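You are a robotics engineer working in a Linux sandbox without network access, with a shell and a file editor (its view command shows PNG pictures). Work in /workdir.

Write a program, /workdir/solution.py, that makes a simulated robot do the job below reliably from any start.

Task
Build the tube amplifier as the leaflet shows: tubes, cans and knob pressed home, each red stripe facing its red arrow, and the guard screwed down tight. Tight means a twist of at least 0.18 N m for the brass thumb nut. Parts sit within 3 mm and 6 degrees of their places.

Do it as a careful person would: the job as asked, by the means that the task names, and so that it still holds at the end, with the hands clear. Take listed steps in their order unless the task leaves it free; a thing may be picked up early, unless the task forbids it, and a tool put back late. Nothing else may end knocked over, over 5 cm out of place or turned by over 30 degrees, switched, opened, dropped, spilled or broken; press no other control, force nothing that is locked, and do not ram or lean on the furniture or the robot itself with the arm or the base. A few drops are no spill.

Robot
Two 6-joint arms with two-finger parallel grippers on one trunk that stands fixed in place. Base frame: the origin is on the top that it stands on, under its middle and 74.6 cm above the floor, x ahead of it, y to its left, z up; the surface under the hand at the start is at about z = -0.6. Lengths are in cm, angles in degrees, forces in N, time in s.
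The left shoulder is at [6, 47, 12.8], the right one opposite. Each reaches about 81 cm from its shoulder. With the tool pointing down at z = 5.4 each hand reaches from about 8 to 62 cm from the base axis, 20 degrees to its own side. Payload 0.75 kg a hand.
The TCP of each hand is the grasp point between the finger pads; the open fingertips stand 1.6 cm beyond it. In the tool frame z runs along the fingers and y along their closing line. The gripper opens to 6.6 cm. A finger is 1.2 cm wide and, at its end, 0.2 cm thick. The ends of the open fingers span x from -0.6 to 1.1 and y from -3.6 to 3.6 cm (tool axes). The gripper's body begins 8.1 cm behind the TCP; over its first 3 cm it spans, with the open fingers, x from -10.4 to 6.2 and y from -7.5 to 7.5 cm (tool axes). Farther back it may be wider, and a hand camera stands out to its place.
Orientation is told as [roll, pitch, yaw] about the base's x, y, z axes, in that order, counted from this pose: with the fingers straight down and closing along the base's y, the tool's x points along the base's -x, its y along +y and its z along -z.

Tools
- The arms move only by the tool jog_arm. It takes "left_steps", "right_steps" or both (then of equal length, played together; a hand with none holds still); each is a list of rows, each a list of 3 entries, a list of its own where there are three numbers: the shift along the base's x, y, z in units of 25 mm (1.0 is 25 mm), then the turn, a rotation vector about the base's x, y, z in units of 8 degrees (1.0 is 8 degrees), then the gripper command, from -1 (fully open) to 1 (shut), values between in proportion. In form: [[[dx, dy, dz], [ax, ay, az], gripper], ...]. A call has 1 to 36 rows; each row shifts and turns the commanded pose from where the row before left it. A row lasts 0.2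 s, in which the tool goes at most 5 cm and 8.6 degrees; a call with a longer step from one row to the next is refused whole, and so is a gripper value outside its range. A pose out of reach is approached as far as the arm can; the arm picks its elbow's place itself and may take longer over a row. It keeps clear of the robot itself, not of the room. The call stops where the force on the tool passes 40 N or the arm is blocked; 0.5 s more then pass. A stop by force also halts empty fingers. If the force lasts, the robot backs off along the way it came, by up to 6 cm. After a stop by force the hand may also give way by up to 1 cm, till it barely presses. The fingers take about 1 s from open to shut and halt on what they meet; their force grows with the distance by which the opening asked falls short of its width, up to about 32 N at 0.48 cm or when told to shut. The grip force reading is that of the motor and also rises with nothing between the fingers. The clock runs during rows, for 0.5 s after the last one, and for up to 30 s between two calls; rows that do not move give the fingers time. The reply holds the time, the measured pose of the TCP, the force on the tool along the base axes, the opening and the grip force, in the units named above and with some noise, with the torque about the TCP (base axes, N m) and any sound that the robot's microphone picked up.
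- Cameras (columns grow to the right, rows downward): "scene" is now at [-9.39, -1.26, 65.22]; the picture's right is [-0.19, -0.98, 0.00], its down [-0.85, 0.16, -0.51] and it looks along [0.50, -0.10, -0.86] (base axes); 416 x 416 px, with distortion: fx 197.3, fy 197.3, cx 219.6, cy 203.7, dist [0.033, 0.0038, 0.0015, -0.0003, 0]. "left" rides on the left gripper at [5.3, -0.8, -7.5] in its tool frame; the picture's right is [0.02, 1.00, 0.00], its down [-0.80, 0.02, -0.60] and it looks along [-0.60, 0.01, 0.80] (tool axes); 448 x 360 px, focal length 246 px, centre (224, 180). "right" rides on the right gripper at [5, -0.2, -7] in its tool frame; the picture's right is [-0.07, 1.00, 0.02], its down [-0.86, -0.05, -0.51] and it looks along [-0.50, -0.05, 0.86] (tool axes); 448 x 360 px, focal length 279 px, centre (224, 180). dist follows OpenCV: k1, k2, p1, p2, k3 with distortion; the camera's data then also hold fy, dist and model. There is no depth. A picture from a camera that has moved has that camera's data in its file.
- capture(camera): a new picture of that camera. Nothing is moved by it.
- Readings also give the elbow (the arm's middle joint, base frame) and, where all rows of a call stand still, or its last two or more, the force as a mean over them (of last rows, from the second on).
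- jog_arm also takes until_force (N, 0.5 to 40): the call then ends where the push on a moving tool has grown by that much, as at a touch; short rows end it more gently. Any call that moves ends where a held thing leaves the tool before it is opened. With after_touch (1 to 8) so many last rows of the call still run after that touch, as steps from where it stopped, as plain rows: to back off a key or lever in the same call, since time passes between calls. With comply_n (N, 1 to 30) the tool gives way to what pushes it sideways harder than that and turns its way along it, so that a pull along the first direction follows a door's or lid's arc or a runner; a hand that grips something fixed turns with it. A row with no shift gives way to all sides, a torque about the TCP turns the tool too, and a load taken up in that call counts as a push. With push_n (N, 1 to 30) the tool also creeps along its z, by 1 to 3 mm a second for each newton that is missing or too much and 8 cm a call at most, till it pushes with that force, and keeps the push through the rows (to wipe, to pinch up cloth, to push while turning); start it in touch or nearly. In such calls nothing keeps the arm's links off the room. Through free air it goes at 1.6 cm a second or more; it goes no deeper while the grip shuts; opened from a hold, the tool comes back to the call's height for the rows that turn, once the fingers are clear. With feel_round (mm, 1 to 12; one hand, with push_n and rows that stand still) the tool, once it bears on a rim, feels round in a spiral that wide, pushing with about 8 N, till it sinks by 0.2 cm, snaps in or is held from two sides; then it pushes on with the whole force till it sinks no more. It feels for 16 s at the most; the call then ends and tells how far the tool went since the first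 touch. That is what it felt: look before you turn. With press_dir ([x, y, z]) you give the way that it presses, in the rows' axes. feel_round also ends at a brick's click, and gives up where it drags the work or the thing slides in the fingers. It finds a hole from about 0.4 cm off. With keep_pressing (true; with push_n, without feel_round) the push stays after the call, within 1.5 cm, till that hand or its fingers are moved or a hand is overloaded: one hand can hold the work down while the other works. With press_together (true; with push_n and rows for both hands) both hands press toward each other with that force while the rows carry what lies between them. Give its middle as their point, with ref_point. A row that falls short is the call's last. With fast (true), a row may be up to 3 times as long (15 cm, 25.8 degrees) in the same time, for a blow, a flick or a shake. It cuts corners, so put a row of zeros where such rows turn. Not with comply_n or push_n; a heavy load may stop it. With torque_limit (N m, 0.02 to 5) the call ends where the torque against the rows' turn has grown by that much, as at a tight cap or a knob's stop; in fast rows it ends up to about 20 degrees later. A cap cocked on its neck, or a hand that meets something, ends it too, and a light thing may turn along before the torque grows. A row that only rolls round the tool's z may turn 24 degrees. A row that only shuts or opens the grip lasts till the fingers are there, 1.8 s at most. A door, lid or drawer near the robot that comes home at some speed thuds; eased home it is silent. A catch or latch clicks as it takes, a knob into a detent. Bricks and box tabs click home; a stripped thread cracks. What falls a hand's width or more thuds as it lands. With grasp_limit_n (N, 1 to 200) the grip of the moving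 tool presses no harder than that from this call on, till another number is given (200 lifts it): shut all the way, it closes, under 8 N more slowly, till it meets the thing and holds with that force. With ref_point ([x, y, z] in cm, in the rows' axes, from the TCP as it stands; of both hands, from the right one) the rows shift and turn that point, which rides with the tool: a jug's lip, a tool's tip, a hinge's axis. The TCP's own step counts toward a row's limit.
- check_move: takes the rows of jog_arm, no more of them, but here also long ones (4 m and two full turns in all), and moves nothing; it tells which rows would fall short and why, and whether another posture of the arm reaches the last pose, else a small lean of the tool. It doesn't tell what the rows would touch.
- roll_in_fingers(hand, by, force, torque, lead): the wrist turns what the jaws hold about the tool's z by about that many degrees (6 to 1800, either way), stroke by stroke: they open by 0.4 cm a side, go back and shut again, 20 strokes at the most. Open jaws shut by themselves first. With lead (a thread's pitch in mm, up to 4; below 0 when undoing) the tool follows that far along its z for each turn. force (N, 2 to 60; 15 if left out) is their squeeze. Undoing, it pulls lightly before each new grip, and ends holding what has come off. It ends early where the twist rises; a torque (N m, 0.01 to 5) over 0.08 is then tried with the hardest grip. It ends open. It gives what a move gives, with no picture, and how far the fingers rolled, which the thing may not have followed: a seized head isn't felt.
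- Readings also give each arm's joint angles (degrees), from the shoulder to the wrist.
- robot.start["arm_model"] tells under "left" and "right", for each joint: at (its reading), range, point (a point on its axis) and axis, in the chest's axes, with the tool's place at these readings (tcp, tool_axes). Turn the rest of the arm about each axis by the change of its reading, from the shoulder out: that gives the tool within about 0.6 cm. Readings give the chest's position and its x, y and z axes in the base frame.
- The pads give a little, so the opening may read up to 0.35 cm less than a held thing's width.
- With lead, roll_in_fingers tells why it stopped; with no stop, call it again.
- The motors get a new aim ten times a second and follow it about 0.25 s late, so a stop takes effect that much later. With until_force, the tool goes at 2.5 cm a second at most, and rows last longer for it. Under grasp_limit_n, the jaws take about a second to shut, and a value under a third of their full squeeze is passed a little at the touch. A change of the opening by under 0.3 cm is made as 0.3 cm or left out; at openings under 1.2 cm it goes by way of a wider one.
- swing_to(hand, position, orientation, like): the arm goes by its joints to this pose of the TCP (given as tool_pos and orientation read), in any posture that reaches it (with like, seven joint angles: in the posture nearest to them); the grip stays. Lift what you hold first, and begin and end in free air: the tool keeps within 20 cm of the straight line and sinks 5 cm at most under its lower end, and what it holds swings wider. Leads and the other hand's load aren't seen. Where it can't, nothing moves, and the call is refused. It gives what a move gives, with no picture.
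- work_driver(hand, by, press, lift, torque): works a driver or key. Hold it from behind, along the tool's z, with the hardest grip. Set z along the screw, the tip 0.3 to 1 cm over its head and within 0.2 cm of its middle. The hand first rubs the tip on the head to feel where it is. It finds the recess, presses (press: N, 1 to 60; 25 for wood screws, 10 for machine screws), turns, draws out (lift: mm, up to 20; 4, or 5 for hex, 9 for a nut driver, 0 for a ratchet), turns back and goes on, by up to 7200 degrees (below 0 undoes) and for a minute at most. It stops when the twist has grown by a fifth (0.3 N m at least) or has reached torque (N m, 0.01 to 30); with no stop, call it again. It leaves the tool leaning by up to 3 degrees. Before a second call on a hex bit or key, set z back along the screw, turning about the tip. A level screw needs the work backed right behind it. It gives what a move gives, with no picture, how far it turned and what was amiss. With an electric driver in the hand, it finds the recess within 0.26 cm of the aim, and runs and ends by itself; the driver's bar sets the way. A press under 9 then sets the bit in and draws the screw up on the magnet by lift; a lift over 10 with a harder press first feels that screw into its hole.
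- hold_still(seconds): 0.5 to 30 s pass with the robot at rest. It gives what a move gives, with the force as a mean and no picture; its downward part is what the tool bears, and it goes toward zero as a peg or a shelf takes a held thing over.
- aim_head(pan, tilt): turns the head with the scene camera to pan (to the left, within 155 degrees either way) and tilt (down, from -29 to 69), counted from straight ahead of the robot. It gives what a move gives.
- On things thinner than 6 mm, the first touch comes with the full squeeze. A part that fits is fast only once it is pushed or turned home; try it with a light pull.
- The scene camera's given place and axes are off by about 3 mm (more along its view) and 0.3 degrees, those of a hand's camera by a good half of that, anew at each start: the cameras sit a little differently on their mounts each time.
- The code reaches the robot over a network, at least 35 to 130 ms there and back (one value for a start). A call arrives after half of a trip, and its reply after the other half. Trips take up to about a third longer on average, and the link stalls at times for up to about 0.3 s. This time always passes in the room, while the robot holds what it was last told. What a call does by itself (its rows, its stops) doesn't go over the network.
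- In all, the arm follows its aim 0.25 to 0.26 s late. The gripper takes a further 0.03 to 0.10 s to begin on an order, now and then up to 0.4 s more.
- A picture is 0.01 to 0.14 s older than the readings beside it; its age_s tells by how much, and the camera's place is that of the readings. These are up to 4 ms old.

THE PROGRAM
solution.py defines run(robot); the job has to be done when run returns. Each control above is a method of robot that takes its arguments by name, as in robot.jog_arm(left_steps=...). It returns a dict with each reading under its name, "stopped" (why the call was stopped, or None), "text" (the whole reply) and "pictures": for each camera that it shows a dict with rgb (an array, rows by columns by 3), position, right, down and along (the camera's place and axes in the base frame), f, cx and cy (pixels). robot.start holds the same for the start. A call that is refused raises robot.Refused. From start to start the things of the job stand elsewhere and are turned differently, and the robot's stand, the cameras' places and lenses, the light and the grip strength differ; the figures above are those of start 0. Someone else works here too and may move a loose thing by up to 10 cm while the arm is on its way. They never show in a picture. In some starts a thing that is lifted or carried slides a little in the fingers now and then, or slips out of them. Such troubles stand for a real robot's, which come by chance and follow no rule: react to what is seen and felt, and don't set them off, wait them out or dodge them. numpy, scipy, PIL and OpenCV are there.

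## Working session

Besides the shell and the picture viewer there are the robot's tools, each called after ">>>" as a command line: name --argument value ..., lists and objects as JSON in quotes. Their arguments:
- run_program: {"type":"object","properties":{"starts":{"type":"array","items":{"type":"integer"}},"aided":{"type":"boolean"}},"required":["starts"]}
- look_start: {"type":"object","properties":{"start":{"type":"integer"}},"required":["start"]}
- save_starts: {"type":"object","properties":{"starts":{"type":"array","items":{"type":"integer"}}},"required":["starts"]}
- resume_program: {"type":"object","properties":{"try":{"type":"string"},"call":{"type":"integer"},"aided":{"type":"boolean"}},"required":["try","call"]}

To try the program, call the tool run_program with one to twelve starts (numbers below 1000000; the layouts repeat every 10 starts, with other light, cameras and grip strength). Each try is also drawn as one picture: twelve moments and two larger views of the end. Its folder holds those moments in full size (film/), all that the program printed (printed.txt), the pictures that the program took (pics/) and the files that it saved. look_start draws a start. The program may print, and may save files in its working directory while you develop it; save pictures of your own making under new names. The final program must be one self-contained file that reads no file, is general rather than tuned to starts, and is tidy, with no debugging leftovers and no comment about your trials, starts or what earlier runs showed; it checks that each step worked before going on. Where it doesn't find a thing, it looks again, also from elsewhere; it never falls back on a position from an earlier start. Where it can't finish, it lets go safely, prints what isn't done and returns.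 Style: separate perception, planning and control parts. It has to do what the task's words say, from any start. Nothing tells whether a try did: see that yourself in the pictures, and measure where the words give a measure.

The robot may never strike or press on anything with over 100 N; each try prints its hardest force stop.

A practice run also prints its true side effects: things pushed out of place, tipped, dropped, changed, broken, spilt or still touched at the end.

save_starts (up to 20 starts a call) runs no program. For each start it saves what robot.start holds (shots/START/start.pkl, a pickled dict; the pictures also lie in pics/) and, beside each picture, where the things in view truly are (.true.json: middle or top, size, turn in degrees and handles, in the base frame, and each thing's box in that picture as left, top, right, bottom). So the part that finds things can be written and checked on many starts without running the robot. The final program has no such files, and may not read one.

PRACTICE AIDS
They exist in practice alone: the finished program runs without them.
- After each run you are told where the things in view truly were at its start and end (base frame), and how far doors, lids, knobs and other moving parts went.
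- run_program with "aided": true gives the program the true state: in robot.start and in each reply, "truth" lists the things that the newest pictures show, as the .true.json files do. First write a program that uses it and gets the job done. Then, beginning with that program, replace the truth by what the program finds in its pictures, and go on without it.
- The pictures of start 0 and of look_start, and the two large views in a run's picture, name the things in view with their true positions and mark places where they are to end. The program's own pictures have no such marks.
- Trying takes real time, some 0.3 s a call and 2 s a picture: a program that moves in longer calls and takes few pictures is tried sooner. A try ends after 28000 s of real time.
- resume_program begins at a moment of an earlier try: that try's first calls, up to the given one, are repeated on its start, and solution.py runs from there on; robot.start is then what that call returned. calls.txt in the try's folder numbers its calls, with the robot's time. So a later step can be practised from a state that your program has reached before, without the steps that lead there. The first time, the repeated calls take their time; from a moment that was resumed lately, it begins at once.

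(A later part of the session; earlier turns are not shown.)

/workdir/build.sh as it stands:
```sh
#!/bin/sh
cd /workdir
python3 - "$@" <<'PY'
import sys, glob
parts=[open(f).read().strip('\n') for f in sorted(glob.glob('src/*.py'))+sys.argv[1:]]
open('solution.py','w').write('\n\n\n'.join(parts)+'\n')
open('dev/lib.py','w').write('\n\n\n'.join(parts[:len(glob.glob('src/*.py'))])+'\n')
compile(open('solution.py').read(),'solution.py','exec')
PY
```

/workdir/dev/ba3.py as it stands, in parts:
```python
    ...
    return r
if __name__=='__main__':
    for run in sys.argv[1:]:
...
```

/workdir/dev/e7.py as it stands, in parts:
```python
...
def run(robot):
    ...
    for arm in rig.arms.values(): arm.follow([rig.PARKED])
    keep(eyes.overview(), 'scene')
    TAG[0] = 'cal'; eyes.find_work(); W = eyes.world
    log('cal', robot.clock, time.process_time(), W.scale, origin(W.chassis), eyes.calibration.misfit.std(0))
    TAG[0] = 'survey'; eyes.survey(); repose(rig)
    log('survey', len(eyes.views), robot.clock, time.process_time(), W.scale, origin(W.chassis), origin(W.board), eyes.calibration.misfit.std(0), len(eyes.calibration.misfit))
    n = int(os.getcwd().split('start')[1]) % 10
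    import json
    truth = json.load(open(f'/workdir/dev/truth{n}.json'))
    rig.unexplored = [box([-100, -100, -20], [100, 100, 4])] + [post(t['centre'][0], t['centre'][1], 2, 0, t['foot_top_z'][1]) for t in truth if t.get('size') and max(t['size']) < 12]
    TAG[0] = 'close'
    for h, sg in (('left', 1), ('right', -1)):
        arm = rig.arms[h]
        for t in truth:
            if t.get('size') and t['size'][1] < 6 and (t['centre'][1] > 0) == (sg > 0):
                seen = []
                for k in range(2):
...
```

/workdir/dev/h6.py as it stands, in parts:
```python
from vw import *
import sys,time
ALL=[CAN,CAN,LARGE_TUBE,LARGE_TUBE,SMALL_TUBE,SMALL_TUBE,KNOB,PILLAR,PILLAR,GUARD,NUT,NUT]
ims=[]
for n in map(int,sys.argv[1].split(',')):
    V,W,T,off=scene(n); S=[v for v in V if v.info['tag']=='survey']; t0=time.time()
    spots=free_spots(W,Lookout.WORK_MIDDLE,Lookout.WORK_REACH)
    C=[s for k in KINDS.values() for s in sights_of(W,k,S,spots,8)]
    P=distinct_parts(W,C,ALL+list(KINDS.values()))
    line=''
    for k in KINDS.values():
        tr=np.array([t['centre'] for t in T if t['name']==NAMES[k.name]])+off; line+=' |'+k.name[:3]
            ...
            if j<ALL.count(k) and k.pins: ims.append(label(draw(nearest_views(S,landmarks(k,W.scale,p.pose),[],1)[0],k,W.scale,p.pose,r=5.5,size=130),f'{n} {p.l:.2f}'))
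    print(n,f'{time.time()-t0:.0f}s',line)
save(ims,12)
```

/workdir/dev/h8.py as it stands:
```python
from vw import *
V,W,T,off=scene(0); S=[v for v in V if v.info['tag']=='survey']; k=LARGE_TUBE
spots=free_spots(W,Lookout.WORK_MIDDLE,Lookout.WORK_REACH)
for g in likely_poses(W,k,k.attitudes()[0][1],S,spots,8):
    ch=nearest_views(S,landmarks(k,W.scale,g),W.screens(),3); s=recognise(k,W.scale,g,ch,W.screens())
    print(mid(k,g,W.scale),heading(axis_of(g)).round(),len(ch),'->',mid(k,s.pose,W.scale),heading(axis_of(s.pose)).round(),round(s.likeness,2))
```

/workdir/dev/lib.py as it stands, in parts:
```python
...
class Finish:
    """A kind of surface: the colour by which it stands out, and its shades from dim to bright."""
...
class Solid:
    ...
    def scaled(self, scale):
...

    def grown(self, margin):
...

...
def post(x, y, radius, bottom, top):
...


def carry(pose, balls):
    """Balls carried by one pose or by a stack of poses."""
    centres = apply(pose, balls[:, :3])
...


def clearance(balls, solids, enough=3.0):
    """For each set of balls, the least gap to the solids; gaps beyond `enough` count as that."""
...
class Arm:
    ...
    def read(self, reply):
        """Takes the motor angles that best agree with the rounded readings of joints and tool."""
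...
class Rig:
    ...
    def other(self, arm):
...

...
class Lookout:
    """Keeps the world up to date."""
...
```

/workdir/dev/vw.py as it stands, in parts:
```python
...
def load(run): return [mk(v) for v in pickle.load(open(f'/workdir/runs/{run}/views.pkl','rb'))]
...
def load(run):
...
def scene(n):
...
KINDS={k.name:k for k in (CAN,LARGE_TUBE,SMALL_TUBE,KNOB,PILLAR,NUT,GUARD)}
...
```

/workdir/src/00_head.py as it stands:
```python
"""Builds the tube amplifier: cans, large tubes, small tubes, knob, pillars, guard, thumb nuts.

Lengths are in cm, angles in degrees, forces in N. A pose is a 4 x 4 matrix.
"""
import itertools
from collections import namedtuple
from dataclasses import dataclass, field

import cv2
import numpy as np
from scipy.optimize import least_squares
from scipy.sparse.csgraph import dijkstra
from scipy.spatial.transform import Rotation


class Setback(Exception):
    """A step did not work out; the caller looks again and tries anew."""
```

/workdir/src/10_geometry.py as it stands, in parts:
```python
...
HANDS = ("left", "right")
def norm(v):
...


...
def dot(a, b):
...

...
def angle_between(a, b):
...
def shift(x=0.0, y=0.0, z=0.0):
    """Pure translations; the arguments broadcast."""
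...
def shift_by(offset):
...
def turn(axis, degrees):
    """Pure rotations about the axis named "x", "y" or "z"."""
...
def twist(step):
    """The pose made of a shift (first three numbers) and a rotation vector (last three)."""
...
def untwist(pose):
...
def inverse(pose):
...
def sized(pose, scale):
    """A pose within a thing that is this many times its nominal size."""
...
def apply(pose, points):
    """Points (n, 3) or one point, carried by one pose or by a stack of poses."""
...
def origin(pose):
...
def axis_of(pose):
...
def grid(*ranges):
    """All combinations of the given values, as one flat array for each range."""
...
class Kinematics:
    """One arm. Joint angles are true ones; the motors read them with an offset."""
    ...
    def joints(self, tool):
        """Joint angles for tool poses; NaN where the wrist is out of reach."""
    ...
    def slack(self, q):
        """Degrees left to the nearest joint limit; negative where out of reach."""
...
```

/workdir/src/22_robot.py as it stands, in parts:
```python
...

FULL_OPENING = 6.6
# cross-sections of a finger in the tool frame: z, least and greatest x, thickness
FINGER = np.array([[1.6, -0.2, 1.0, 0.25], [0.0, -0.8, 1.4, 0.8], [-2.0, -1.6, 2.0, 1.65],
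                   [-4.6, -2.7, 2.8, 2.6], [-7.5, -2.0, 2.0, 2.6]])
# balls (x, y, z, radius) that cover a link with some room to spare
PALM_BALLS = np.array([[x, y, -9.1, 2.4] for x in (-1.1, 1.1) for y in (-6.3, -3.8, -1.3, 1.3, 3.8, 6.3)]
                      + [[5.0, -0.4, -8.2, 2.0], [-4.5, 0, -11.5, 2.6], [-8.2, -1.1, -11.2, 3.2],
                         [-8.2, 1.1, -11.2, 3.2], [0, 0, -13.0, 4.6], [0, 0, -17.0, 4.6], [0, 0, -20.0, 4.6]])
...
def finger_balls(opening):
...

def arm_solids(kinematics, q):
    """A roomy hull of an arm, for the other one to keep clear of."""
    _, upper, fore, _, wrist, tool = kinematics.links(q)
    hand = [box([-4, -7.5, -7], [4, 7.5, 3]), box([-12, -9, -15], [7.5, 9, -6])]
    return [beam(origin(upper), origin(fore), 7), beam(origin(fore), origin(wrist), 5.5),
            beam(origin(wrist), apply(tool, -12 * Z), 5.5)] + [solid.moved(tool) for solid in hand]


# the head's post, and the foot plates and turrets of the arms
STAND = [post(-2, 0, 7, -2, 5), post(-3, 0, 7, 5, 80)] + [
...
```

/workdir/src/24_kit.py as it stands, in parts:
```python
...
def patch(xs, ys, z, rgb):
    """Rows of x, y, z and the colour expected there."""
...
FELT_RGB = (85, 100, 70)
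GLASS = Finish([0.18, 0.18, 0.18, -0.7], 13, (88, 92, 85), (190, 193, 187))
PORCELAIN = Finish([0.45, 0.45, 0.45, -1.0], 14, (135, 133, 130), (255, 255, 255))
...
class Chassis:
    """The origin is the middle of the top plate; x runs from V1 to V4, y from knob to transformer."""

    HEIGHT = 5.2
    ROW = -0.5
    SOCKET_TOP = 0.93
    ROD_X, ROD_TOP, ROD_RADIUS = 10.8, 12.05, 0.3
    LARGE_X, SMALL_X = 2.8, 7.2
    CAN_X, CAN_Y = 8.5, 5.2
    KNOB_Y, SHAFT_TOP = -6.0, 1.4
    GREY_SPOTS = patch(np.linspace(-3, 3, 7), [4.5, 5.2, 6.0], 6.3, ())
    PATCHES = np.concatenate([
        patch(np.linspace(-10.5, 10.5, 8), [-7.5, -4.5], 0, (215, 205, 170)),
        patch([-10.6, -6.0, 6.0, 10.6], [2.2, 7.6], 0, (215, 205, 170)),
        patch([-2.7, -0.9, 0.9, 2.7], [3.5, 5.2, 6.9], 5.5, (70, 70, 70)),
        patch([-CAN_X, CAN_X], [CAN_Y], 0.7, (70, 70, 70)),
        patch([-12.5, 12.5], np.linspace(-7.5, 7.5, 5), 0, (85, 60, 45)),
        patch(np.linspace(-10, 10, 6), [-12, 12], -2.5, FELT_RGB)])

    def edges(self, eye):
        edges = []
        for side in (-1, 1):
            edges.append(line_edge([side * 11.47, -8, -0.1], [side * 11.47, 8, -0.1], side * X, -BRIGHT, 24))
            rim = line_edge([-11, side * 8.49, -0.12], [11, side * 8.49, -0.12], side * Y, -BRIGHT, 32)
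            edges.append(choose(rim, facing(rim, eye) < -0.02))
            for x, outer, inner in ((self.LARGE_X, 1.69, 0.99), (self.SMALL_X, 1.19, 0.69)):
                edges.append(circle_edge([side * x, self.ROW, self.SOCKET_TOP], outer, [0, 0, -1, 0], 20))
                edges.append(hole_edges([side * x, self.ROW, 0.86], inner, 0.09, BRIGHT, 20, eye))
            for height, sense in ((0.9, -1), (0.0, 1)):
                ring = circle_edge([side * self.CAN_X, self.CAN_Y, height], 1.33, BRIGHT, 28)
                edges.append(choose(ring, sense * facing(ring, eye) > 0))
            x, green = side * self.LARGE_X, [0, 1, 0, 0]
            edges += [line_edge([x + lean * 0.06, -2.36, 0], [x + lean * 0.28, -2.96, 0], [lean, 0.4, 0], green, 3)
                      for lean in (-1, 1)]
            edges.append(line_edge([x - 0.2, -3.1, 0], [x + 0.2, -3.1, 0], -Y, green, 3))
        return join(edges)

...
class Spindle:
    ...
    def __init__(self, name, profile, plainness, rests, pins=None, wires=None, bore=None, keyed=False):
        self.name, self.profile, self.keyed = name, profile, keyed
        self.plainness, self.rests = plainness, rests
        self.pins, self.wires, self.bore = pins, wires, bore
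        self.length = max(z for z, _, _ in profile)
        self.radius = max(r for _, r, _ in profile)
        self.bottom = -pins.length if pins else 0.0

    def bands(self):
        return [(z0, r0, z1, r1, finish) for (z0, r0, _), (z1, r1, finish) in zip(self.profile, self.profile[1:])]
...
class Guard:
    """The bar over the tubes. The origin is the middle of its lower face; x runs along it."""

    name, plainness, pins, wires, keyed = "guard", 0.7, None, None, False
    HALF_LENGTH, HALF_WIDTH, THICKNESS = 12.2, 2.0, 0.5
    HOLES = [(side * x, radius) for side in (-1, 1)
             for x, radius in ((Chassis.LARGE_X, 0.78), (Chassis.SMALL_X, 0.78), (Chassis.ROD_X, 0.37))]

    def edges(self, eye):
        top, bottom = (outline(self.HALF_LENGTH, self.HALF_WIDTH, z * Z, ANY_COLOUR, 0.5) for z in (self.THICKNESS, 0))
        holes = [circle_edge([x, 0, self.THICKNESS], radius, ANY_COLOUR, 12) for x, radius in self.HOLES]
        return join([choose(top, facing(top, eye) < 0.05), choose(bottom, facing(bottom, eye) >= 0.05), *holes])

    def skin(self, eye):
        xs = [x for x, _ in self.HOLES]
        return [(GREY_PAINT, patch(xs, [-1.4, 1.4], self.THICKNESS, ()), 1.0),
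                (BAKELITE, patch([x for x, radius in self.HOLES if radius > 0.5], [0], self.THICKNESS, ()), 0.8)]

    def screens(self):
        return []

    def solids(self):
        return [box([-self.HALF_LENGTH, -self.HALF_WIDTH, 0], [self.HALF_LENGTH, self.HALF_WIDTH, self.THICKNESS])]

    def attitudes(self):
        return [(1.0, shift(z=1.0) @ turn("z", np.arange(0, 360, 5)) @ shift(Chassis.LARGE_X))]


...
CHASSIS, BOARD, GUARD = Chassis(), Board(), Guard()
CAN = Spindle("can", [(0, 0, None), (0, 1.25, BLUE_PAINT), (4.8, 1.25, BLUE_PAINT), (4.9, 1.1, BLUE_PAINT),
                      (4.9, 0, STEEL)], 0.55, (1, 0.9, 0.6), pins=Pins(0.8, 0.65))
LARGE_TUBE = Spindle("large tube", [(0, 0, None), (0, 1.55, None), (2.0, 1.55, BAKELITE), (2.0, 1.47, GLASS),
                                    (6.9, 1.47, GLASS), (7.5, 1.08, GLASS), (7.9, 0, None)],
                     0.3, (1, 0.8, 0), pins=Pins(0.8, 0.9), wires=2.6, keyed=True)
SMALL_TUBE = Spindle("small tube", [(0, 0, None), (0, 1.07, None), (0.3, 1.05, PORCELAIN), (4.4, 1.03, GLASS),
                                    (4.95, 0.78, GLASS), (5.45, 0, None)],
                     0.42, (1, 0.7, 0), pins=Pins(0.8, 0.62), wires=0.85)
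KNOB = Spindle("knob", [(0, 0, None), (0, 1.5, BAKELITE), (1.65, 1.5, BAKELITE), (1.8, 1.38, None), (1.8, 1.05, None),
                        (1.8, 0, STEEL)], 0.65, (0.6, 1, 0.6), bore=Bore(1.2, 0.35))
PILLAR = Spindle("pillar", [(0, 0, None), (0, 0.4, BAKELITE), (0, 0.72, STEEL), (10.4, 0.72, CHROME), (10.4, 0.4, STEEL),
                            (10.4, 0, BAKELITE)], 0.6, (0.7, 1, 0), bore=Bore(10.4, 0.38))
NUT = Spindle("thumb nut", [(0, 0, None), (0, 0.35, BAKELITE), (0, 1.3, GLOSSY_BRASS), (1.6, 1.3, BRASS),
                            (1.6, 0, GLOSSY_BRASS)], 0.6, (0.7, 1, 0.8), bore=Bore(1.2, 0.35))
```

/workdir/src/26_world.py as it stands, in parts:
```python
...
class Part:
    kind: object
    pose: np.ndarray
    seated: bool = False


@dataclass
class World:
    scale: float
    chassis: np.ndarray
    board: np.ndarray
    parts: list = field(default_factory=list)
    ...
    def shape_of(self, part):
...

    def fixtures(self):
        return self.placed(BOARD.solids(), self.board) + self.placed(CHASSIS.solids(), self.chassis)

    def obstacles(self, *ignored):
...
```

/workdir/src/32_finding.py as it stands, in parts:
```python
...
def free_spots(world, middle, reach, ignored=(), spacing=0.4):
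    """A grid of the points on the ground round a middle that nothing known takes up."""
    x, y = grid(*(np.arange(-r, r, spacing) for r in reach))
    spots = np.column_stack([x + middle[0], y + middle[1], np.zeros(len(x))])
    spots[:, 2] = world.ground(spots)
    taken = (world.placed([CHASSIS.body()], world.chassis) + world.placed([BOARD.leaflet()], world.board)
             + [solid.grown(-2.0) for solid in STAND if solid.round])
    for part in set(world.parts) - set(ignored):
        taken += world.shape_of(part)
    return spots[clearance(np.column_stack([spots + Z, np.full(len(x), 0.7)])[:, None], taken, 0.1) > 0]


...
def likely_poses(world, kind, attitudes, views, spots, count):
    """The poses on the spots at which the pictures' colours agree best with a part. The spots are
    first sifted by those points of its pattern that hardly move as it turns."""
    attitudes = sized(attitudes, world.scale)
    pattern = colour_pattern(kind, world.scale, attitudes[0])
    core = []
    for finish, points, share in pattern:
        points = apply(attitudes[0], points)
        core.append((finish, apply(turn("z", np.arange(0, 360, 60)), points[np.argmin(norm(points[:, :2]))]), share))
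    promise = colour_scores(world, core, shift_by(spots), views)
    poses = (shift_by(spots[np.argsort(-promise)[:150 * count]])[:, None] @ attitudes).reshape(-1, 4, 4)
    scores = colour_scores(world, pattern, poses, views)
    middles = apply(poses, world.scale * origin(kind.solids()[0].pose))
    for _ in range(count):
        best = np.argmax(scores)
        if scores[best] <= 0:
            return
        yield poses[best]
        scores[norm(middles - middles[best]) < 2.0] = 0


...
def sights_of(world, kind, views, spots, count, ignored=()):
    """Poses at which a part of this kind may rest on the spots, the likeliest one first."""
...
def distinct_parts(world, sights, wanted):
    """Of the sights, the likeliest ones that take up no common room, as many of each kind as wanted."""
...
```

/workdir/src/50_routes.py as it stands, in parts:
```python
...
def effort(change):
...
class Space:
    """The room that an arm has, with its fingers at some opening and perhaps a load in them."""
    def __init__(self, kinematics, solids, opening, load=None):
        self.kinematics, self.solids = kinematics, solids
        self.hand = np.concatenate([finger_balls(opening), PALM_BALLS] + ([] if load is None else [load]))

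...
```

```bash
cd /workdir && python3 - <<'E'
p='src/32_finding.py'; s=open(p).read()
s=s.replace('''        scores[norm(middles - middles[best]) < 2.0] = 0
''','''        alike = np.abs(dot(poses[:, :3, 1], poses[best, :3, 1])) > 0.8
        scores *= np.where(norm(middles - middles[best]) < 2.0, np.where(alike, 0, 0.6), 1)
''')
open(p,'w').write(s)
p='src/24_kit.py'; s=open(p).read()
s=s.replace("GLASS = Finish([0.18, 0.18, 0.18, -0.7], 13, (88, 92, 85), (190, 193, 187))","GLASS = Finish([0.18, 0.18, 0.18, -0.7], 16, (90, 95, 87), (190, 194, 187))")
open(p,'w').write(s)
E
./build.sh; cd dev; python3 h8.py; sed -i 's/spots,8)/spots,10)/' h6.py; (python3 h6.py 0,1,2,3,4 > /tmp/a.txt &  python3 h6.py 5,6,7,8,9; wait; cat /tmp/a.txt)
```

```text
[45.  13.2  1.8] -105.0 3 -> [45.15 12.88  1.95] -103.0 0.68
[15.8  47.2   0.81] -105.0 1 -> [15.13 46.82  0.89] 81.0 0.01
[40.6 26.   1.8] -75.0 3 -> [41.23 25.46  1.79] -88.0 0.84
[ 13.4  -55.2    0.81] -45.0 3 -> [ 13.2  -54.76   0.53] -40.0 0.0
[45.  10.8  1.8] 90.0 3 -> [45.13 12.89  1.97] -102.0 0.69
[ 15.   -51.6    0.81] -30.0 3 -> [ 14.77 -52.52   1.19] -44.0 0.0
[ 13.8  -36.8    0.81] -15.0 3 -> [ 13.98 -37.59   0.68] -24.0 0.0
[ 13.8  -53.2    0.81] -60.0 3 -> [ 13.89 -53.69   0.38] -62.0 0.0
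5 20s  |can 0.86 0.62 0.00F[19,-16] |lar 1.21 0.70 0.03F[27,-27] |sma 0.83 0.68 0.00F[27,14] |kno 1.15 0.00F[10,-42] |pil 1.15 0.97 0.17F[14,-47] |thu 1.25 1.16 0.21F[25,-66] |gua 0.95 0.11F[19,-46]
6 21s  |can 1.27 0.71 0.00F[24,40] |lar 1.11 0.86 0.01F[15,-38] |sma 0.72 0.65 0.00F[31,37] |kno 1.03 0.01F[48,46] |pil 0.99 0.97 0.40F[29,46] |thu 1.12 1.02 0.18F[25,-46] |gua 0.87 0.06F[15,-46]
7 20s  |can 1.06 0.96 0.00F[12,27] |lar 1.02 0.45 0.00F[14,44] |sma 0.56 0.30 0.07F[37,-34] |kno 0.53 0.00F[10,43] |pil 1.18 0.89 0.27F[39,36] |thu 1.11 1.06 0.20F[29,-44] |gua 1.06 0.37F[15,-45]
8 19s  |can 0.98 0.87 0.00F[35,29] |lar 0.76 0.76 0.00F[9,44] |sma 0.61 0.50 0.04F[15,37] |kno 1.18 0.06F[13,-56] |pil 1.05 0.95 0.34F[17,-48] |thu 1.27 1.03 0.11F[25,37] |gua 0.81 0.07F[10,48]
9 20s  |can 0.89 0.89 0.00F[36,23] |lar 0.47 0.43 0.00F[7,43] |sma 1.21 1.09 0.03F[34,64] |kno 1.15 0.00F[9,42] |pil 1.13 1.11 0.26F[28,36] |thu 1.36 1.05 0.09F[29,-47] |gua 0.92 0.10F[9,-43]
0 22s  |can 1.01 0.88 0.00F[34,23] |lar 0.81 0.69 0.01F[15,47] |sma 1.25 0.28 0.08F[14,38] |kno 1.05 0.00F[17,-45] |pil 1.21 1.14 0.27F[38,13] |thu 0.85 0.71 0.05F[25,8] |gua 0.91 0.27F[29,-47]
1 22s  |can 1.03 0.76 0.02F[16,-24] |lar 0.90 0.69 0.00F[15,-40] |sma 0.75 0.52 0.02F[16,38] |kno 1.03 0.10F[37,35] |pil 1.06 0.90 0.26F[18,0] |thu 1.26 1.18 0.07F[22,-50] |gua 0.73 0.10F[15,-48]
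2 20s  |can 1.18 0.73 0.05F[9,44] |lar 1.11 1.00 0.15F[17,-57] |sma 1.36 0.46 0.05F[16,39] |kno 1.11 0.04F[9,42] |pil 1.16 1.10 0.21F[38,-6] |thu 1.18 1.13 0.13F[28,41] |gua 1.00 0.08F[50,4]
3 22s  |can 0.85 0.83 0.00F[39,36] |lar 0.84 0.79 0.00F[11,41] |sma 0.56 0.16 0.04F[16,39] |kno 1.05 0.06F[47,23] |pil 1.15 0.90 0.25F[14,8] |thu 1.25 0.87 0.23F[25,-46] |gua 0.80 0.07F[17,-48]
4 22s  |can 1.20 1.09 0.00F[27,28] |lar 1.29 0.71 0.00F[35,35] |sma 0.61 0.61 0.04F[15,57] |kno 1.17 0.00F[16,-44] |pil 1.10 0.99 0.25F[38,-2] |thu 1.05 0.97 0.23F[37,43] |gua 0.89 0.09F[9,-43]
```

```bash
cd /workdir && cat > src/25_seats.py <<'E'
# pose: where the part ends, in the chassis's frame; entry: how far above that it first meets the
# chassis; fastening: "press", "rest" or "screw"
Seat = namedtuple("Seat", "name kind pose entry fastening")


def seat_pair(names, kind, x, y, z, entry, fastening):
    return [Seat(f"{kind.name} {name}", kind, shift(side * x, y, z) @ turn("z", -90), entry, fastening)
            for name, side in zip(names, (-1, 1))]


def leaflet_seats(c=CHASSIS):
    """The seats in the leaflet's order. A large tube's x axis, its stripe, points at the arrow."""
    ends, guard_top = ("by V1", "by V4"), PILLAR.length + GUARD.THICKNESS
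    return [*seat_pair(("C1", "C2"), CAN, c.CAN_X, c.CAN_Y, c.SOCKET_TOP, CAN.pins.length, "press"),
            *seat_pair(("V2", "V3"), LARGE_TUBE, c.LARGE_X, c.ROW, c.SOCKET_TOP, LARGE_TUBE.pins.length, "press"),
            *seat_pair(("V1", "V4"), SMALL_TUBE, c.SMALL_X, c.ROW, c.SOCKET_TOP, SMALL_TUBE.pins.length, "press"),
            Seat("knob", KNOB, shift(0, c.KNOB_Y, c.KNOB_SEAT), c.SHAFT_TOP - c.KNOB_SEAT, "press"),
            *seat_pair(ends, PILLAR, c.ROD_X, c.ROW, 0, c.ROD_TOP, "rest"),
            Seat("guard", GUARD, shift(0, c.ROW, PILLAR.length), c.ROD_TOP - PILLAR.length, "rest"),
            *seat_pair(ends, NUT, c.ROD_X, c.ROW, guard_top, c.ROD_TOP - guard_top, "screw")]


SEATS = leaflet_seats()
E
cat > src/52_grasps.py <<'E'
# ======================================================================================
# Planning: how a part gets from where it lies to its seat
# ======================================================================================

def grip_pose(point, lean, reach):
    """The tool in a part's frame, closing along y. It leans from above toward -x, and the
    fingertips reach so far beyond the point."""
    return shift_by(point) @ turn("y", 180 - lean) @ shift(-FINGER_MIDDLE, 0, reach - FINGER[0, 0])


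def reach_within(depth, lean):
    """How far fingers that lean may reach if no corner of them is to go deeper than this."""
    return (depth - 0.6 * abs(np.sin(np.radians(lean)))) / np.cos(np.radians(lean))


def grip_styles(kind, scale):
    """Ways to hold a part, apart from its symmetries: tool pose, width, how insecure the hold is,
    and how ill it suits the seating."""
    leans = np.arange(-36, 37, 12)
    if kind is GUARD:
        return [(grip_pose([x, 0, 0.25], lean, reach), 2 * scale * GUARD.HALF_WIDTH, cost + (x / 7) ** 2,
                 (lean / 30) ** 2 + (x / 5) ** 2)
                for x in (-8, -4, 0, 4, 8) for lean in leans
                for reach, cost in ((1.0, 0.0), (reach_within(0.2, lean), 1.5 + abs(lean) / 6))]
    styles = []
    if kind.pins:
        top = max(z1 for z0, _, z1, _, _ in kind.bands() if z1 - z0 > 2)
        styles += [(top - 0.9, lean, 1.0, 0.0, (lean / 18) ** 2) for lean in leans]
        heights = [1.0, top - 0.9]
    elif kind is PILLAR:
        styles += [(9.5, lean, 1.0, 0.0, 1.0) for lean in leans]
        styles += [(height, side * lean, 1.1, 0.0, height / 9) for height in (3.5, 6.5)
                   for side in (-1, 1) for lean in (45, 60, 75)]
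        heights = [7.5]
    else:
        middle = kind.length / 2
        styles += [(middle, end + lean, reach_within(scale * middle - 0.35, lean), abs(lean) / 60,
                    np.inf if end else (lean / 18) ** 2) for end in (0, 180) for lean in leans]
        heights = [middle]
    for height, side in itertools.product(heights, (-90, 90)):
        depth = scale * kind.radius_at(height) - 0.3
        styles += [(height, side + lean, reach_within(depth, lean), 0.2 + abs(lean) / 60, np.inf)
                   for lean in (-32, -16, 0, 16, 32)] + [(height, side, 1.1, 0.0, np.inf)]
    return [(grip_pose(scale * height * Z, lean, reach), 2 * scale * kind.radius_at(height), cost, seating)
            for height, lean, reach, cost, seating in styles]


def shortfall(gaps, least, ample):
    """The cost of gaps: none where they are ample, boundless below the least."""
    return np.where(gaps < least, np.inf, np.clip((ample - gaps) / (ample - least), 0, 1) ** 2)


class Grips:
    """All the ways to hold one kind of part. Arrays have a row for each symmetry and a column
    for each style."""

    def __init__(self, kind, scale):
        body = [solid.scaled(scale) for solid in kind.solids()]
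        styles = [style for style in grip_styles(kind, scale) if clearance(carry(style[0], PALM_BALLS), body) > 0.3]
        poses, self.widths, self.costs, self.seating = map(np.array, zip(*styles))
        self.symmetries = sized(kind.symmetries(), scale)
        self.poses = self.symmetries[:, None] @ poses
        self.hand = hand_balls(self.widths.max() + 1.0)
        self.passing = np.array([self.passing_costs(pose).min(0) for pose in poses])

    def passing_costs(self, given):
        """What it costs the other hand to take over with each grip from the given one."""
        giver = carry(given, self.hand)
        gaps = []
        for poses in self.poses:
            taker = carry(poses, self.hand)
            apart = cdist(taker[..., :3].reshape(-1, 3), giver[:, :3]) - giver[:, 3]
            gaps.append((apart.min(1).reshape(len(poses), -1) - taker[..., 3]).min(1))
        crowding = shortfall(angle_between(axis_of(self.poses), axis_of(given)), 55, 90)
        return 2.0 + self.costs + crowding + 2 * shortfall(np.array(gaps), 0.25, 1.0)


Pick = namedtuple("Pick", "cost arm grip opening")
Handover = namedtuple("Handover", "cost grip meeting")


class Planner:
    """Chooses arms and grips by what they cost on the way to a seat."""

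    BACK_OFF = shift(z=-5.5)
    SETTING_DOWN = 2.0
    MIDDLE = np.array([25.0, 0.0, 0.0])

    def __init__(self, arms, world):
        self.arms, self.world = arms, world
        self.known_grips = {}

    def grips(self, kind):
        if kind not in self.known_grips:
            self.known_grips[kind] = Grips(kind, self.world.scale)
        return self.known_grips[kind]

    def way_costs(self, arm, stations, opening, solids, least, ample):
        """What it costs the arm to pass through tool poses (first axis), by joint limits and gaps."""
        q = arm.kinematics.joints(np.array(stations))
        costs = (shortfall(arm.kinematics.slack(q).min(0), 1.5, 14)
                 + shortfall(-np.nan_to_num(np.ptp(q, axis=0)[..., 3]), -70, -25))
        usable = np.isfinite(costs)
        gaps = Space(arm.kinematics, solids, opening).gaps(q[:, usable], ample).min(0)
        costs[usable] += shortfall(gaps, least, ample) + 0.15 * effort(q[0, usable] - PARKED)
        return costs

    def seating_costs(self, arm, part, seat, grips):
        """What it costs the arm to seat the part when it holds it with each of these grips."""
        tools = self.world.seat_pose(seat) @ grips
        stations = [shift(z=lift) @ tools for lift in np.linspace(0, seat.entry + 1.5, 3)] + [tools @ shift(z=-3)]
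        if seat.fastening == "screw":
            stations += [self.world.seat_pose(seat) @ turn("z", swing) @ grips for swing in (-25, 25)]
        opening = self.grips(part.kind).widths.max() + 0.8
        return 2 * self.way_costs(arm, stations, opening, self.world.obstacles(part), 0.1, 0.7)

    def prospects(self, part, seat):
        """For each arm and grip, the least cost from holding the part so to having it seated."""
        grips = self.grips(part.kind)
        costs = {}
        for arm in self.arms:
            costs[arm] = grips.seating + self.seating_costs(arm, part, seat, grips.poses)
            if not part.oriented:
                costs[arm][:] = costs[arm].min(0)
        for giver, taker in [self.arms, self.arms[::-1]] * 2:
            ahead = costs[taker].min(0)
            costs[giver] = np.minimum(costs[giver], (grips.passing + ahead).min(1))
            if part.kind.squat:
                from_above = np.where(np.isfinite(grips.seating), 0, np.inf)
                costs[giver] = np.minimum(costs[giver], from_above + self.SETTING_DOWN + (ahead + grips.costs).min())
        return costs

    def picks(self, part, prospects):
        """Ways to take hold of a part where it rests, the best one first."""
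        grips, world = self.grips(part.kind), self.world
        yielding = [other for other in world.parts if other is not part and other.yields]
        firm, soft = world.obstacles(part, *yielding), [solid for other in yielding for solid in world.shape_of(other)]
        tools = part.pose @ grips.poses
        stations = np.array([tools, tools @ shift(z=-1.5), tools @ self.BACK_OFF, shift(z=3) @ tools])
        tipping = 4 * np.abs(tools[..., 2, 1] - np.clip(tools[..., 2, 1], -0.13, 0.13))
        picks = []
        for arm, (room, risk) in itertools.product(self.arms, ((2.0, 0.0), (1.0, 0.5))):
            opening = grips.widths.max() + room
            costs = self.way_costs(arm, stations, opening, firm, -0.12, 0.4)
            costs += prospects[arm] + grips.costs + tipping + risk
            for index in map(tuple, np.argwhere(costs < costs.min() + 5)):
                brushing = 0.5 - clearance(carry(stations[:2, *index], hand_balls(opening)), soft, 0.5).min()
                picks.append(Pick(costs[index] + 4 * brushing, arm, grips.poses[index], opening))
        return sorted(picks, key=lambda pick: pick.cost)

    def seating(self, arm, seat):
        """The least cost of seating what the arm holds as it holds it, and the part's pose then."""
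        part, grips = arm.load, self.grips(arm.load.kind)
        turns = grips.symmetries[:1] if part.kind.keyed else grips.symmetries
        misfits = untwist((inverse(grips.poses) @ arm.grip).reshape(-1, 4, 4)) / [1, 1, 1, 12, 12, 12]
        style = np.argmin(norm(misfits)) % len(grips.costs)
        costs = grips.seating[style] + self.seating_costs(arm, part, seat, turns @ arm.grip)
        return costs.min(), self.world.seat_pose(seat) @ turns[np.argmin(costs)]

    def meeting(self, giver, taker, grip):
        """The cheapest pose of the part, low over the open table, at which both hands can hold it."""
        part = giver.load
        x, y, z = grid([20, 27, 34], [-14, 0, 14], [9, 13, 18, 26])
        spins = twist(np.pad(Rotation.random(500, 0).as_rotvec(degrees=True), ((0, 0), (3, 0))))
        poses = (shift(x, y, z)[:, None] @ spins).reshape(-1, 4, 4) @ shift_by(-origin(grip))
        costs = origin(poses @ grip)[:, 2] / 12
        holds = ((giver, giver.grip), (taker, grip))
        for arm, hold in holds:
            q = arm.kinematics.joints(poses @ hold)
            costs += shortfall(arm.kinematics.slack(q), 6, 25) + 0.4 * effort(np.nan_to_num(q - PARKED))
        order = np.argsort(costs)[:min(np.isfinite(costs).sum(), 700)]
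        poses, costs = poses[order], costs[order]
        solids = self.world.obstacles(part)
        for arm, hold in holds:
            costs += self.way_costs(arm, [poses @ hold, poses @ hold @ self.BACK_OFF], 5.0, solids, 1.7, 3.0)
        costs += shortfall(clearance(carry(poses, self.world.balls_of(part)), solids), 2.0, 3.0)
        return min(zip(costs, poses), key=lambda entry: entry[0], default=(np.inf, None))

    def handover(self, giver, taker, prospects):
        """The best way to pass the part on, or None."""
        grips = self.grips(giver.load.kind)
        costs = (grips.passing_costs(giver.grip) + prospects[taker]).ravel()
        options = []
        for index in np.argsort(costs)[:min(np.isfinite(costs).sum(), 40)]:
            grip = grips.poses.reshape(-1, 4, 4)[index]
            extra, meeting = self.meeting(giver, taker, grip)
            if np.isfinite(extra):
                options.append((costs[index] + 0.3 * extra, Handover(costs[index], grip, meeting)))
            if len(options) == 5:
                break
        return min(options, key=lambda option: option[0], default=(np.inf, None))[1]
E
python3 - <<'E'
def sub(p,*pairs):
    s=open(p).read()
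    for a,b in zip(pairs[::2],pairs[1::2]):
        assert a in s,(p,a); s=s.replace(a,b)
    open(p,'w').write(s)
open('/workdir/dev/ed.py','w').write('''def sub(p,*pairs):
    p='/workdir/'+p; s=open(p).read()
    for a,b in zip(pairs[::2],pairs[1::2]):
        assert a in s,(p,a); s=s.replace(a,b)
    open(p,'w').write(s)
def cut(p,a,b,new):
    p='/workdir/'+p; s=open(p).read(); i=s.index(a); j=s.index(b,i+1) if b else len(s)
    open(p,'w').write(s[:i]+new+s[j:])
''')
import sys; sys.path.insert(0,'/workdir/dev')
from ed import *
sub('src/00_head.py','from scipy.spatial.transform','from scipy.spatial.distance import cdist\nfrom scipy.spatial.transform')
sub('src/22_robot.py','# balls (x, y','FINGER_MIDDLE = 0.3\n# balls (x, y','def arm_solids(','''def hand_balls(opening):
    return np.concatenate([finger_balls(opening), PALM_BALLS])


def arm_solids(''','FULL_OPENING = 6.6\n','FULL_OPENING = 6.6\nPARKED = np.array([0.0, -25.0, 95.0, 0.0, 100.0, 0.0])\n')
cut('src/22_robot.py',"# the head's post",None,'''# the head's post and the turrets of the arms
STAND = [post(-2, 0, 7, -2, 5), post(-3, 0, 7, 5, 80)] + [
    solid for y in (-47, 47) for solid in (post(6, y, 9.0, -2, 2.2), post(6, y, 7.5, 0, 17))]
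''')
sub('src/50_routes.py','np.concatenate([finger_balls(opening), PALM_BALLS] + ([] if load is None else [load]))','hand_balls(opening) if load is None else np.concatenate([hand_balls(opening), load])')
sub('src/24_kit.py','10.8, 12.05, 0.3','10.8, 11.85, 0.3','KNOB_Y, SHAFT_TOP = -6.0, 1.4','KNOB_Y, KNOB_SEAT, SHAFT_TOP = -6.0, 0.4, 1.4',
'''        self.bottom = -pins.length if pins else 0.0
''','''        self.bottom = -pins.length if pins else 0.0
        self.squat = self.length < 2 * self.radius
''','''    def edges(self, eye):
        edges, faces''','''    def radius_at(self, height):
        return max(r0 for z0, r0, z1, _, _ in self.bands() if z0 <= height <= z1)

    def symmetries(self):
        rolls = turn("z", np.arange(0, 360, 15))
        reversible = self.bore and self.bore.depth == self.length
        return np.concatenate([rolls, shift(z=self.length) @ turn("x", 180) @ rolls]) if reversible else rolls

    def balls(self):
        return np.array([[0, 0, z, 1.15 * self.radius] for z in np.linspace(
            self.bottom + 0.6 * self.radius, self.length - 0.6 * self.radius, int(self.length / self.radius))])

    def edges(self, eye):
        edges, faces''','''name, plainness, pins, wires, keyed = "guard", 0.7, None, None, False''','''name, plainness, pins, wires, keyed, squat = "guard", 0.7, None, None, False, False''',
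'''    def edges(self, eye):
        top, bottom''','''    def symmetries(self):
        turns = turn("z", [0, 180])
        return np.concatenate([turns, shift(z=self.THICKNESS) @ turn("x", 180) @ turns])

    def balls(self):
        return patch(np.linspace(-11.4, 11.4, 16), [-1.2, 1.2], self.THICKNESS / 2, [1.0])

    def edges(self, eye):
        top, bottom''')
sub('src/26_world.py','''    seated: bool = False
''','''    seated: bool = False
    oriented: bool = False      # its x axis is known to point at its stripe

    @property
    def yields(self):
        """Whether a finger may brush it without harm."""
        return not self.seated and (self.kind.squat or self.kind is GUARD or abs(self.pose[2, 2]) < 0.6)
''','''    def fixtures(self):''','''    def balls_of(self, part):
        return self.scale * part.kind.balls()

    def seat_pose(self, seat):
        return self.chassis @ sized(seat.pose, self.scale)

    def fixtures(self):''')
sub('src/32_finding.py','[solid.grown(-2.0) for solid in STAND if solid.round]','[solid.grown(-0.5) for solid in STAND]')
E
./build.sh; cd dev; cat > h9.py <<'E'
from vw import *
import sys,time,os
class FA:
    def __init__(s,hand): s.hand=hand; s.kinematics=Kinematics(hand,pickle.load(open('/workdir/shots/0/start.pkl','rb')))
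def worlds(n):
    p=f'/tmp/w{n}.pkl'
    if not os.path.exists(p):
        V,W,T,off=scene(n); S=[v for v in V if v.info['tag']=='survey']
        spots=free_spots(W,Lookout.WORK_MIDDLE,Lookout.WORK_REACH)
        P=distinct_parts(W,[s for k in KINDS.values() for s in sights_of(W,k,S,spots,10)],[s.kind for s in SEATS])
        pickle.dump((W.scale,W.chassis,W.board,[(p.kind.name,p.pose) for p in P]),open(p,'wb'))
    s,c,b,P=pickle.load(open(p,'rb'))
    return World(s,c,b,[Part(KINDS[k],p) for k,p in P])
def desc(g): return f'{angle_between(axis_of(g),-Z)*np.sign(-g[2,0]+1e-6):.0f}@{apply(g,[.3,0,.6])[[0,2]].round(0).astype(int).tolist()}'.replace(' ','')
if __name__=='__main__':
  arms=[FA(h) for h in HANDS]
  for n in map(int,sys.argv[1].split(',')):
    W=worlds(n); pl=Planner(arms,W); t0=time.time(); out=''
    for seat in SEATS:
        part=[p for p in W.parts if p.kind is seat.kind and not p.seated][0]
        pr=pl.prospects(part,seat); P=pl.picks(part,pr); out+=' | '+seat.name[-2:]
        if P:
            arm=P[0].arm; arm.load,arm.grip=part,P[0].grip; out+=f' {P[0].cost:.1f} {arm.hand[0]}{desc(arm.grip)}'
            for _ in range(4):
                c,pose=pl.seating(arm,seat); o=arms[arm is arms[0]]
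                if c<2.5: break
                if part.kind.squat and c>2+pr[o].min(): out+=' down'; break
                h=pl.handover(arm,o,pr)
                if h is None and c>99: out+=' NONE'
                if h is None or c<h.cost: break
                arm=o; arm.load,arm.grip=part,h.grip; out+=f' z{origin(h.meeting@h.grip)[2]:.0f}>{arm.hand[0]}{desc(arm.grip)}'
        else: out+=f' NOPICK {[round(p.min(),1) for p in pr.values()]}'
        part.pose,part.seated=W.seat_pose(seat),True
    print(n,f'{time.time()-t0:.0f}s',out)
E
(python3 h9.py 0,1,2,3,4 > /tmp/a.txt 2>&1 &  python3 h9.py 5,6,7,8,9; wait; cat /tmp/a.txt)
```

```text
5 7s  | C1 4.6 r90@[0,1] z9>l-24@[0,4] | C2 2.6 l-90@[0,1] z9>r0@[0,4] | V2 3.5 l-74@[0,1] z9>r0@[0,6] | V3 2.4 l-90@[0,1] z9>r0@[0,6] | V1 3.6 l90@[0,1] z9>r12@[0,3] | V4 6.9 l-122@[0,1] z9>r0@[0,3] | ob 0.5 r0@[0,1] | V1 1.0 r60@[0,3] | V4 0.7 r-45@[0,3] | rd 0.4 r0@[0,0] | V1 3.4 r24@[0,2] | V4 1.0 r0@[0,1]
6 9s  | C1 4.8 l-90@[0,4] z13>r90@[0,1] z9>l0@[0,4] | C2 5.3 l-90@[0,4] z13>r90@[0,1] z9>l12@[0,4] | V2 4.4 l-90@[0,6] z9>r-90@[0,1] z9>l0@[0,6] | V3 NOPICK [np.float64(0.3), np.float64(2.3)] | V1 6.5 l-74@[0,3] z13>r106@[0,1] z9>l0@[0,3] | V4 5.5 l-74@[0,3] z13>r106@[0,1] z9>l0@[0,3] | ob 0.4 l0@[0,1] | V1 0.8 l-45@[0,3] | V4 0.9 r45@[0,3] | rd 2.1 l12@[0,0] | V1 1.0 l0@[0,1] | V4 1.8 l12@[0,1]
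7 10s  | C1 5.0 l-90@[0,4] z18>r90@[0,1] z13>l0@[0,4] | C2 3.3 l90@[0,1] z9>r-12@[0,4] | V2 4.5 l-36@[0,6] z9>r90@[0,1] z9>l0@[0,6] | V3 0.4 l0@[0,6] | V1 5.5 l-74@[0,3] z13>r106@[0,1] z13>l0@[0,3] | V4 3.9 r-90@[0,1] z9>l12@[0,3] | ob 0.6 l0@[0,1] | V1 2.7 r12@[0,9] z9>l120@[0,6] | V4 0.8 r-45@[0,3] | rd 1.9 l36@[0,0] | V1 3.0 r0@[0,1] down | V4 1.8 r12@[0,1]
8 11s  | C1 2.6 l-90@[0,1] z13>r0@[0,4] | C2 0.4 l0@[0,4] | V2 4.9 l-90@[0,6] z9>r-90@[0,1] z9>l12@[0,6] z9>r90@[0,1] z9>l12@[0,6] | V3 4.4 l90@[0,6] z9>r-90@[0,1] z9>l0@[0,6] | V1 NOPICK [np.float64(inf), np.float64(inf)] | V4 5.5 l-74@[0,4] z13>r106@[0,1] z9>l0@[0,3] | ob 2.7 l-24@[0,2] | V1 0.8 r45@[0,3] | V4 2.7 r24@[0,9] z9>l135@[0,7] | rd 3.2 r-12@[4,0] z13>l-168@[0,0] | V1 3.3 r-12@[0,1] | V4 3.0 r0@[0,1] down
9 7s  | C1 4.5 l90@[0,1] z9>r24@[0,4] | C2 2.7 l90@[0,1] z9>r0@[0,4] | V2 4.2 l90@[0,1] z9>r12@[0,6] z9>l-90@[0,1] z9>r12@[0,6] | V3 NOPICK [np.float64(2.1), np.float64(0.3)] | V1 2.9 r-90@[0,1] z9>l0@[0,3] | V4 2.9 l90@[0,1] z9>r0@[0,3] | ob 1.2 l12@[0,1] | V1 1.6 r75@[0,6] | V4 0.7 r-45@[0,3] | rd 0.6 r12@[0,0] | V1 3.1 r0@[0,1] down | V4 1.1 r0@[0,1]
0 7s  | C1 3.1 l-74@[0,1] z9>r0@[0,4] | C2 3.6 l-122@[0,4] z9>r0@[0,4] | V2 2.4 l90@[0,1] z9>r0@[0,6] | V3 2.4 l90@[0,1] z9>r0@[0,6] | V1 4.8 l-74@[0,1] z9>r0@[0,3] | V4 2.8 l-90@[0,1] z9>r0@[0,3] | ob 2.5 l0@[0,1] down | V1 0.8 r-45@[0,3] | V4 1.2 r-45@[0,6] | rd 0.4 r0@[0,0] | V1 1.0 r0@[0,1] | V4 1.8 r12@[0,1]
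1 10s  | C1 5.2 l-90@[0,4] z18>r90@[0,1] z9>l12@[0,4] | C2 4.7 l-90@[0,4] z18>r90@[0,1] z13>l0@[0,4] | V2 4.4 l90@[0,6] z9>r-90@[0,1] z13>l0@[0,6] | V3 4.5 l90@[0,6] z9>r-90@[0,1] z13>l0@[0,6] | V1 8.2 l-106@[0,3] z13>r122@[0,1] z13>l0@[0,3] | V4 5.3 l-90@[0,3] z18>r90@[0,1] z9>l0@[0,3] | ob 0.4 l0@[0,1] | V1 1.5 r60@[0,6] | V4 0.9 l45@[0,3] | rd 1.9 l36@[0,0] | V1 5.0 r0@[0,1] down | V4 3.0 r0@[0,1] down
2 11s  | C1 11.8 l-90@[0,1] z9>r-106@[0,4] z9>l0@[0,4] | C2 3.1 l90@[0,1] z9>r12@[0,4] | V2 4.4 l-90@[0,6] z9>r-90@[0,1] z13>l0@[0,6] | V3 4.2 l90@[0,1] z9>r24@[0,6] z9>l-90@[0,1] z13>r24@[0,6] z9>l-90@[0,1] | V1 3.7 r-122@[0,1] z9>l0@[0,3] | V4 4.2 l-90@[0,1] z9>r12@[0,3] | ob 0.7 l0@[0,1] | V1 2.7 r12@[0,9] z9>l135@[0,6] | V4 0.8 r-45@[0,3] | rd 1.9 l36@[0,0] | V1 1.1 l0@[0,1] | V4 1.7 r-12@[0,1]
3 13s  | C1 4.7 l-90@[0,4] z13>r90@[0,1] z13>l0@[0,4] | C2 7.0 l-106@[0,1] z9>r-36@[0,4] | V2 4.3 l90@[0,6] z9>r-90@[0,1] z9>l0@[0,6] z9>r-90@[0,1] z9>l0@[0,6] | V3 4.3 l-90@[0,6] z9>r-90@[0,1] z9>l0@[0,6] z9>r-90@[0,1] z9>l0@[0,6] | V1 5.3 l-90@[0,3] z13>r90@[0,1] z9>l0@[0,3] | V4 5.6 l58@[0,4] z9>r-106@[0,1] z9>l0@[0,3] | ob 0.4 l0@[0,1] | V1 0.8 l-45@[0,3] | V4 0.9 r45@[0,3] | rd 0.5 l0@[0,0] | V1 1.0 l0@[0,1] | V4 1.2 l0@[0,1]
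4 9s  | C1 6.7 l-90@[0,4] z18>r90@[0,1] z13>l0@[0,4] | C2 6.0 l-36@[0,4] z9>r-90@[0,1] z9>l12@[0,4] | V2 2.6 l-24@[0,6] | V3 5.0 l-106@[0,6] z13>r-90@[0,1] z9>l0@[0,6] | V1 5.4 l-74@[0,3] z13>r106@[0,1] z13>l0@[0,3] | V4 5.6 l74@[0,3] z9>r-122@[0,1] z9>l0@[0,3] | ob 0.5 l0@[0,1] | V1 1.4 l60@[0,3] | V4 0.8 r-45@[0,3] | rd 1.9 l36@[0,0] | V1 3.0 r0@[0,1] down | V4 3.4 r24@[0,2]
```

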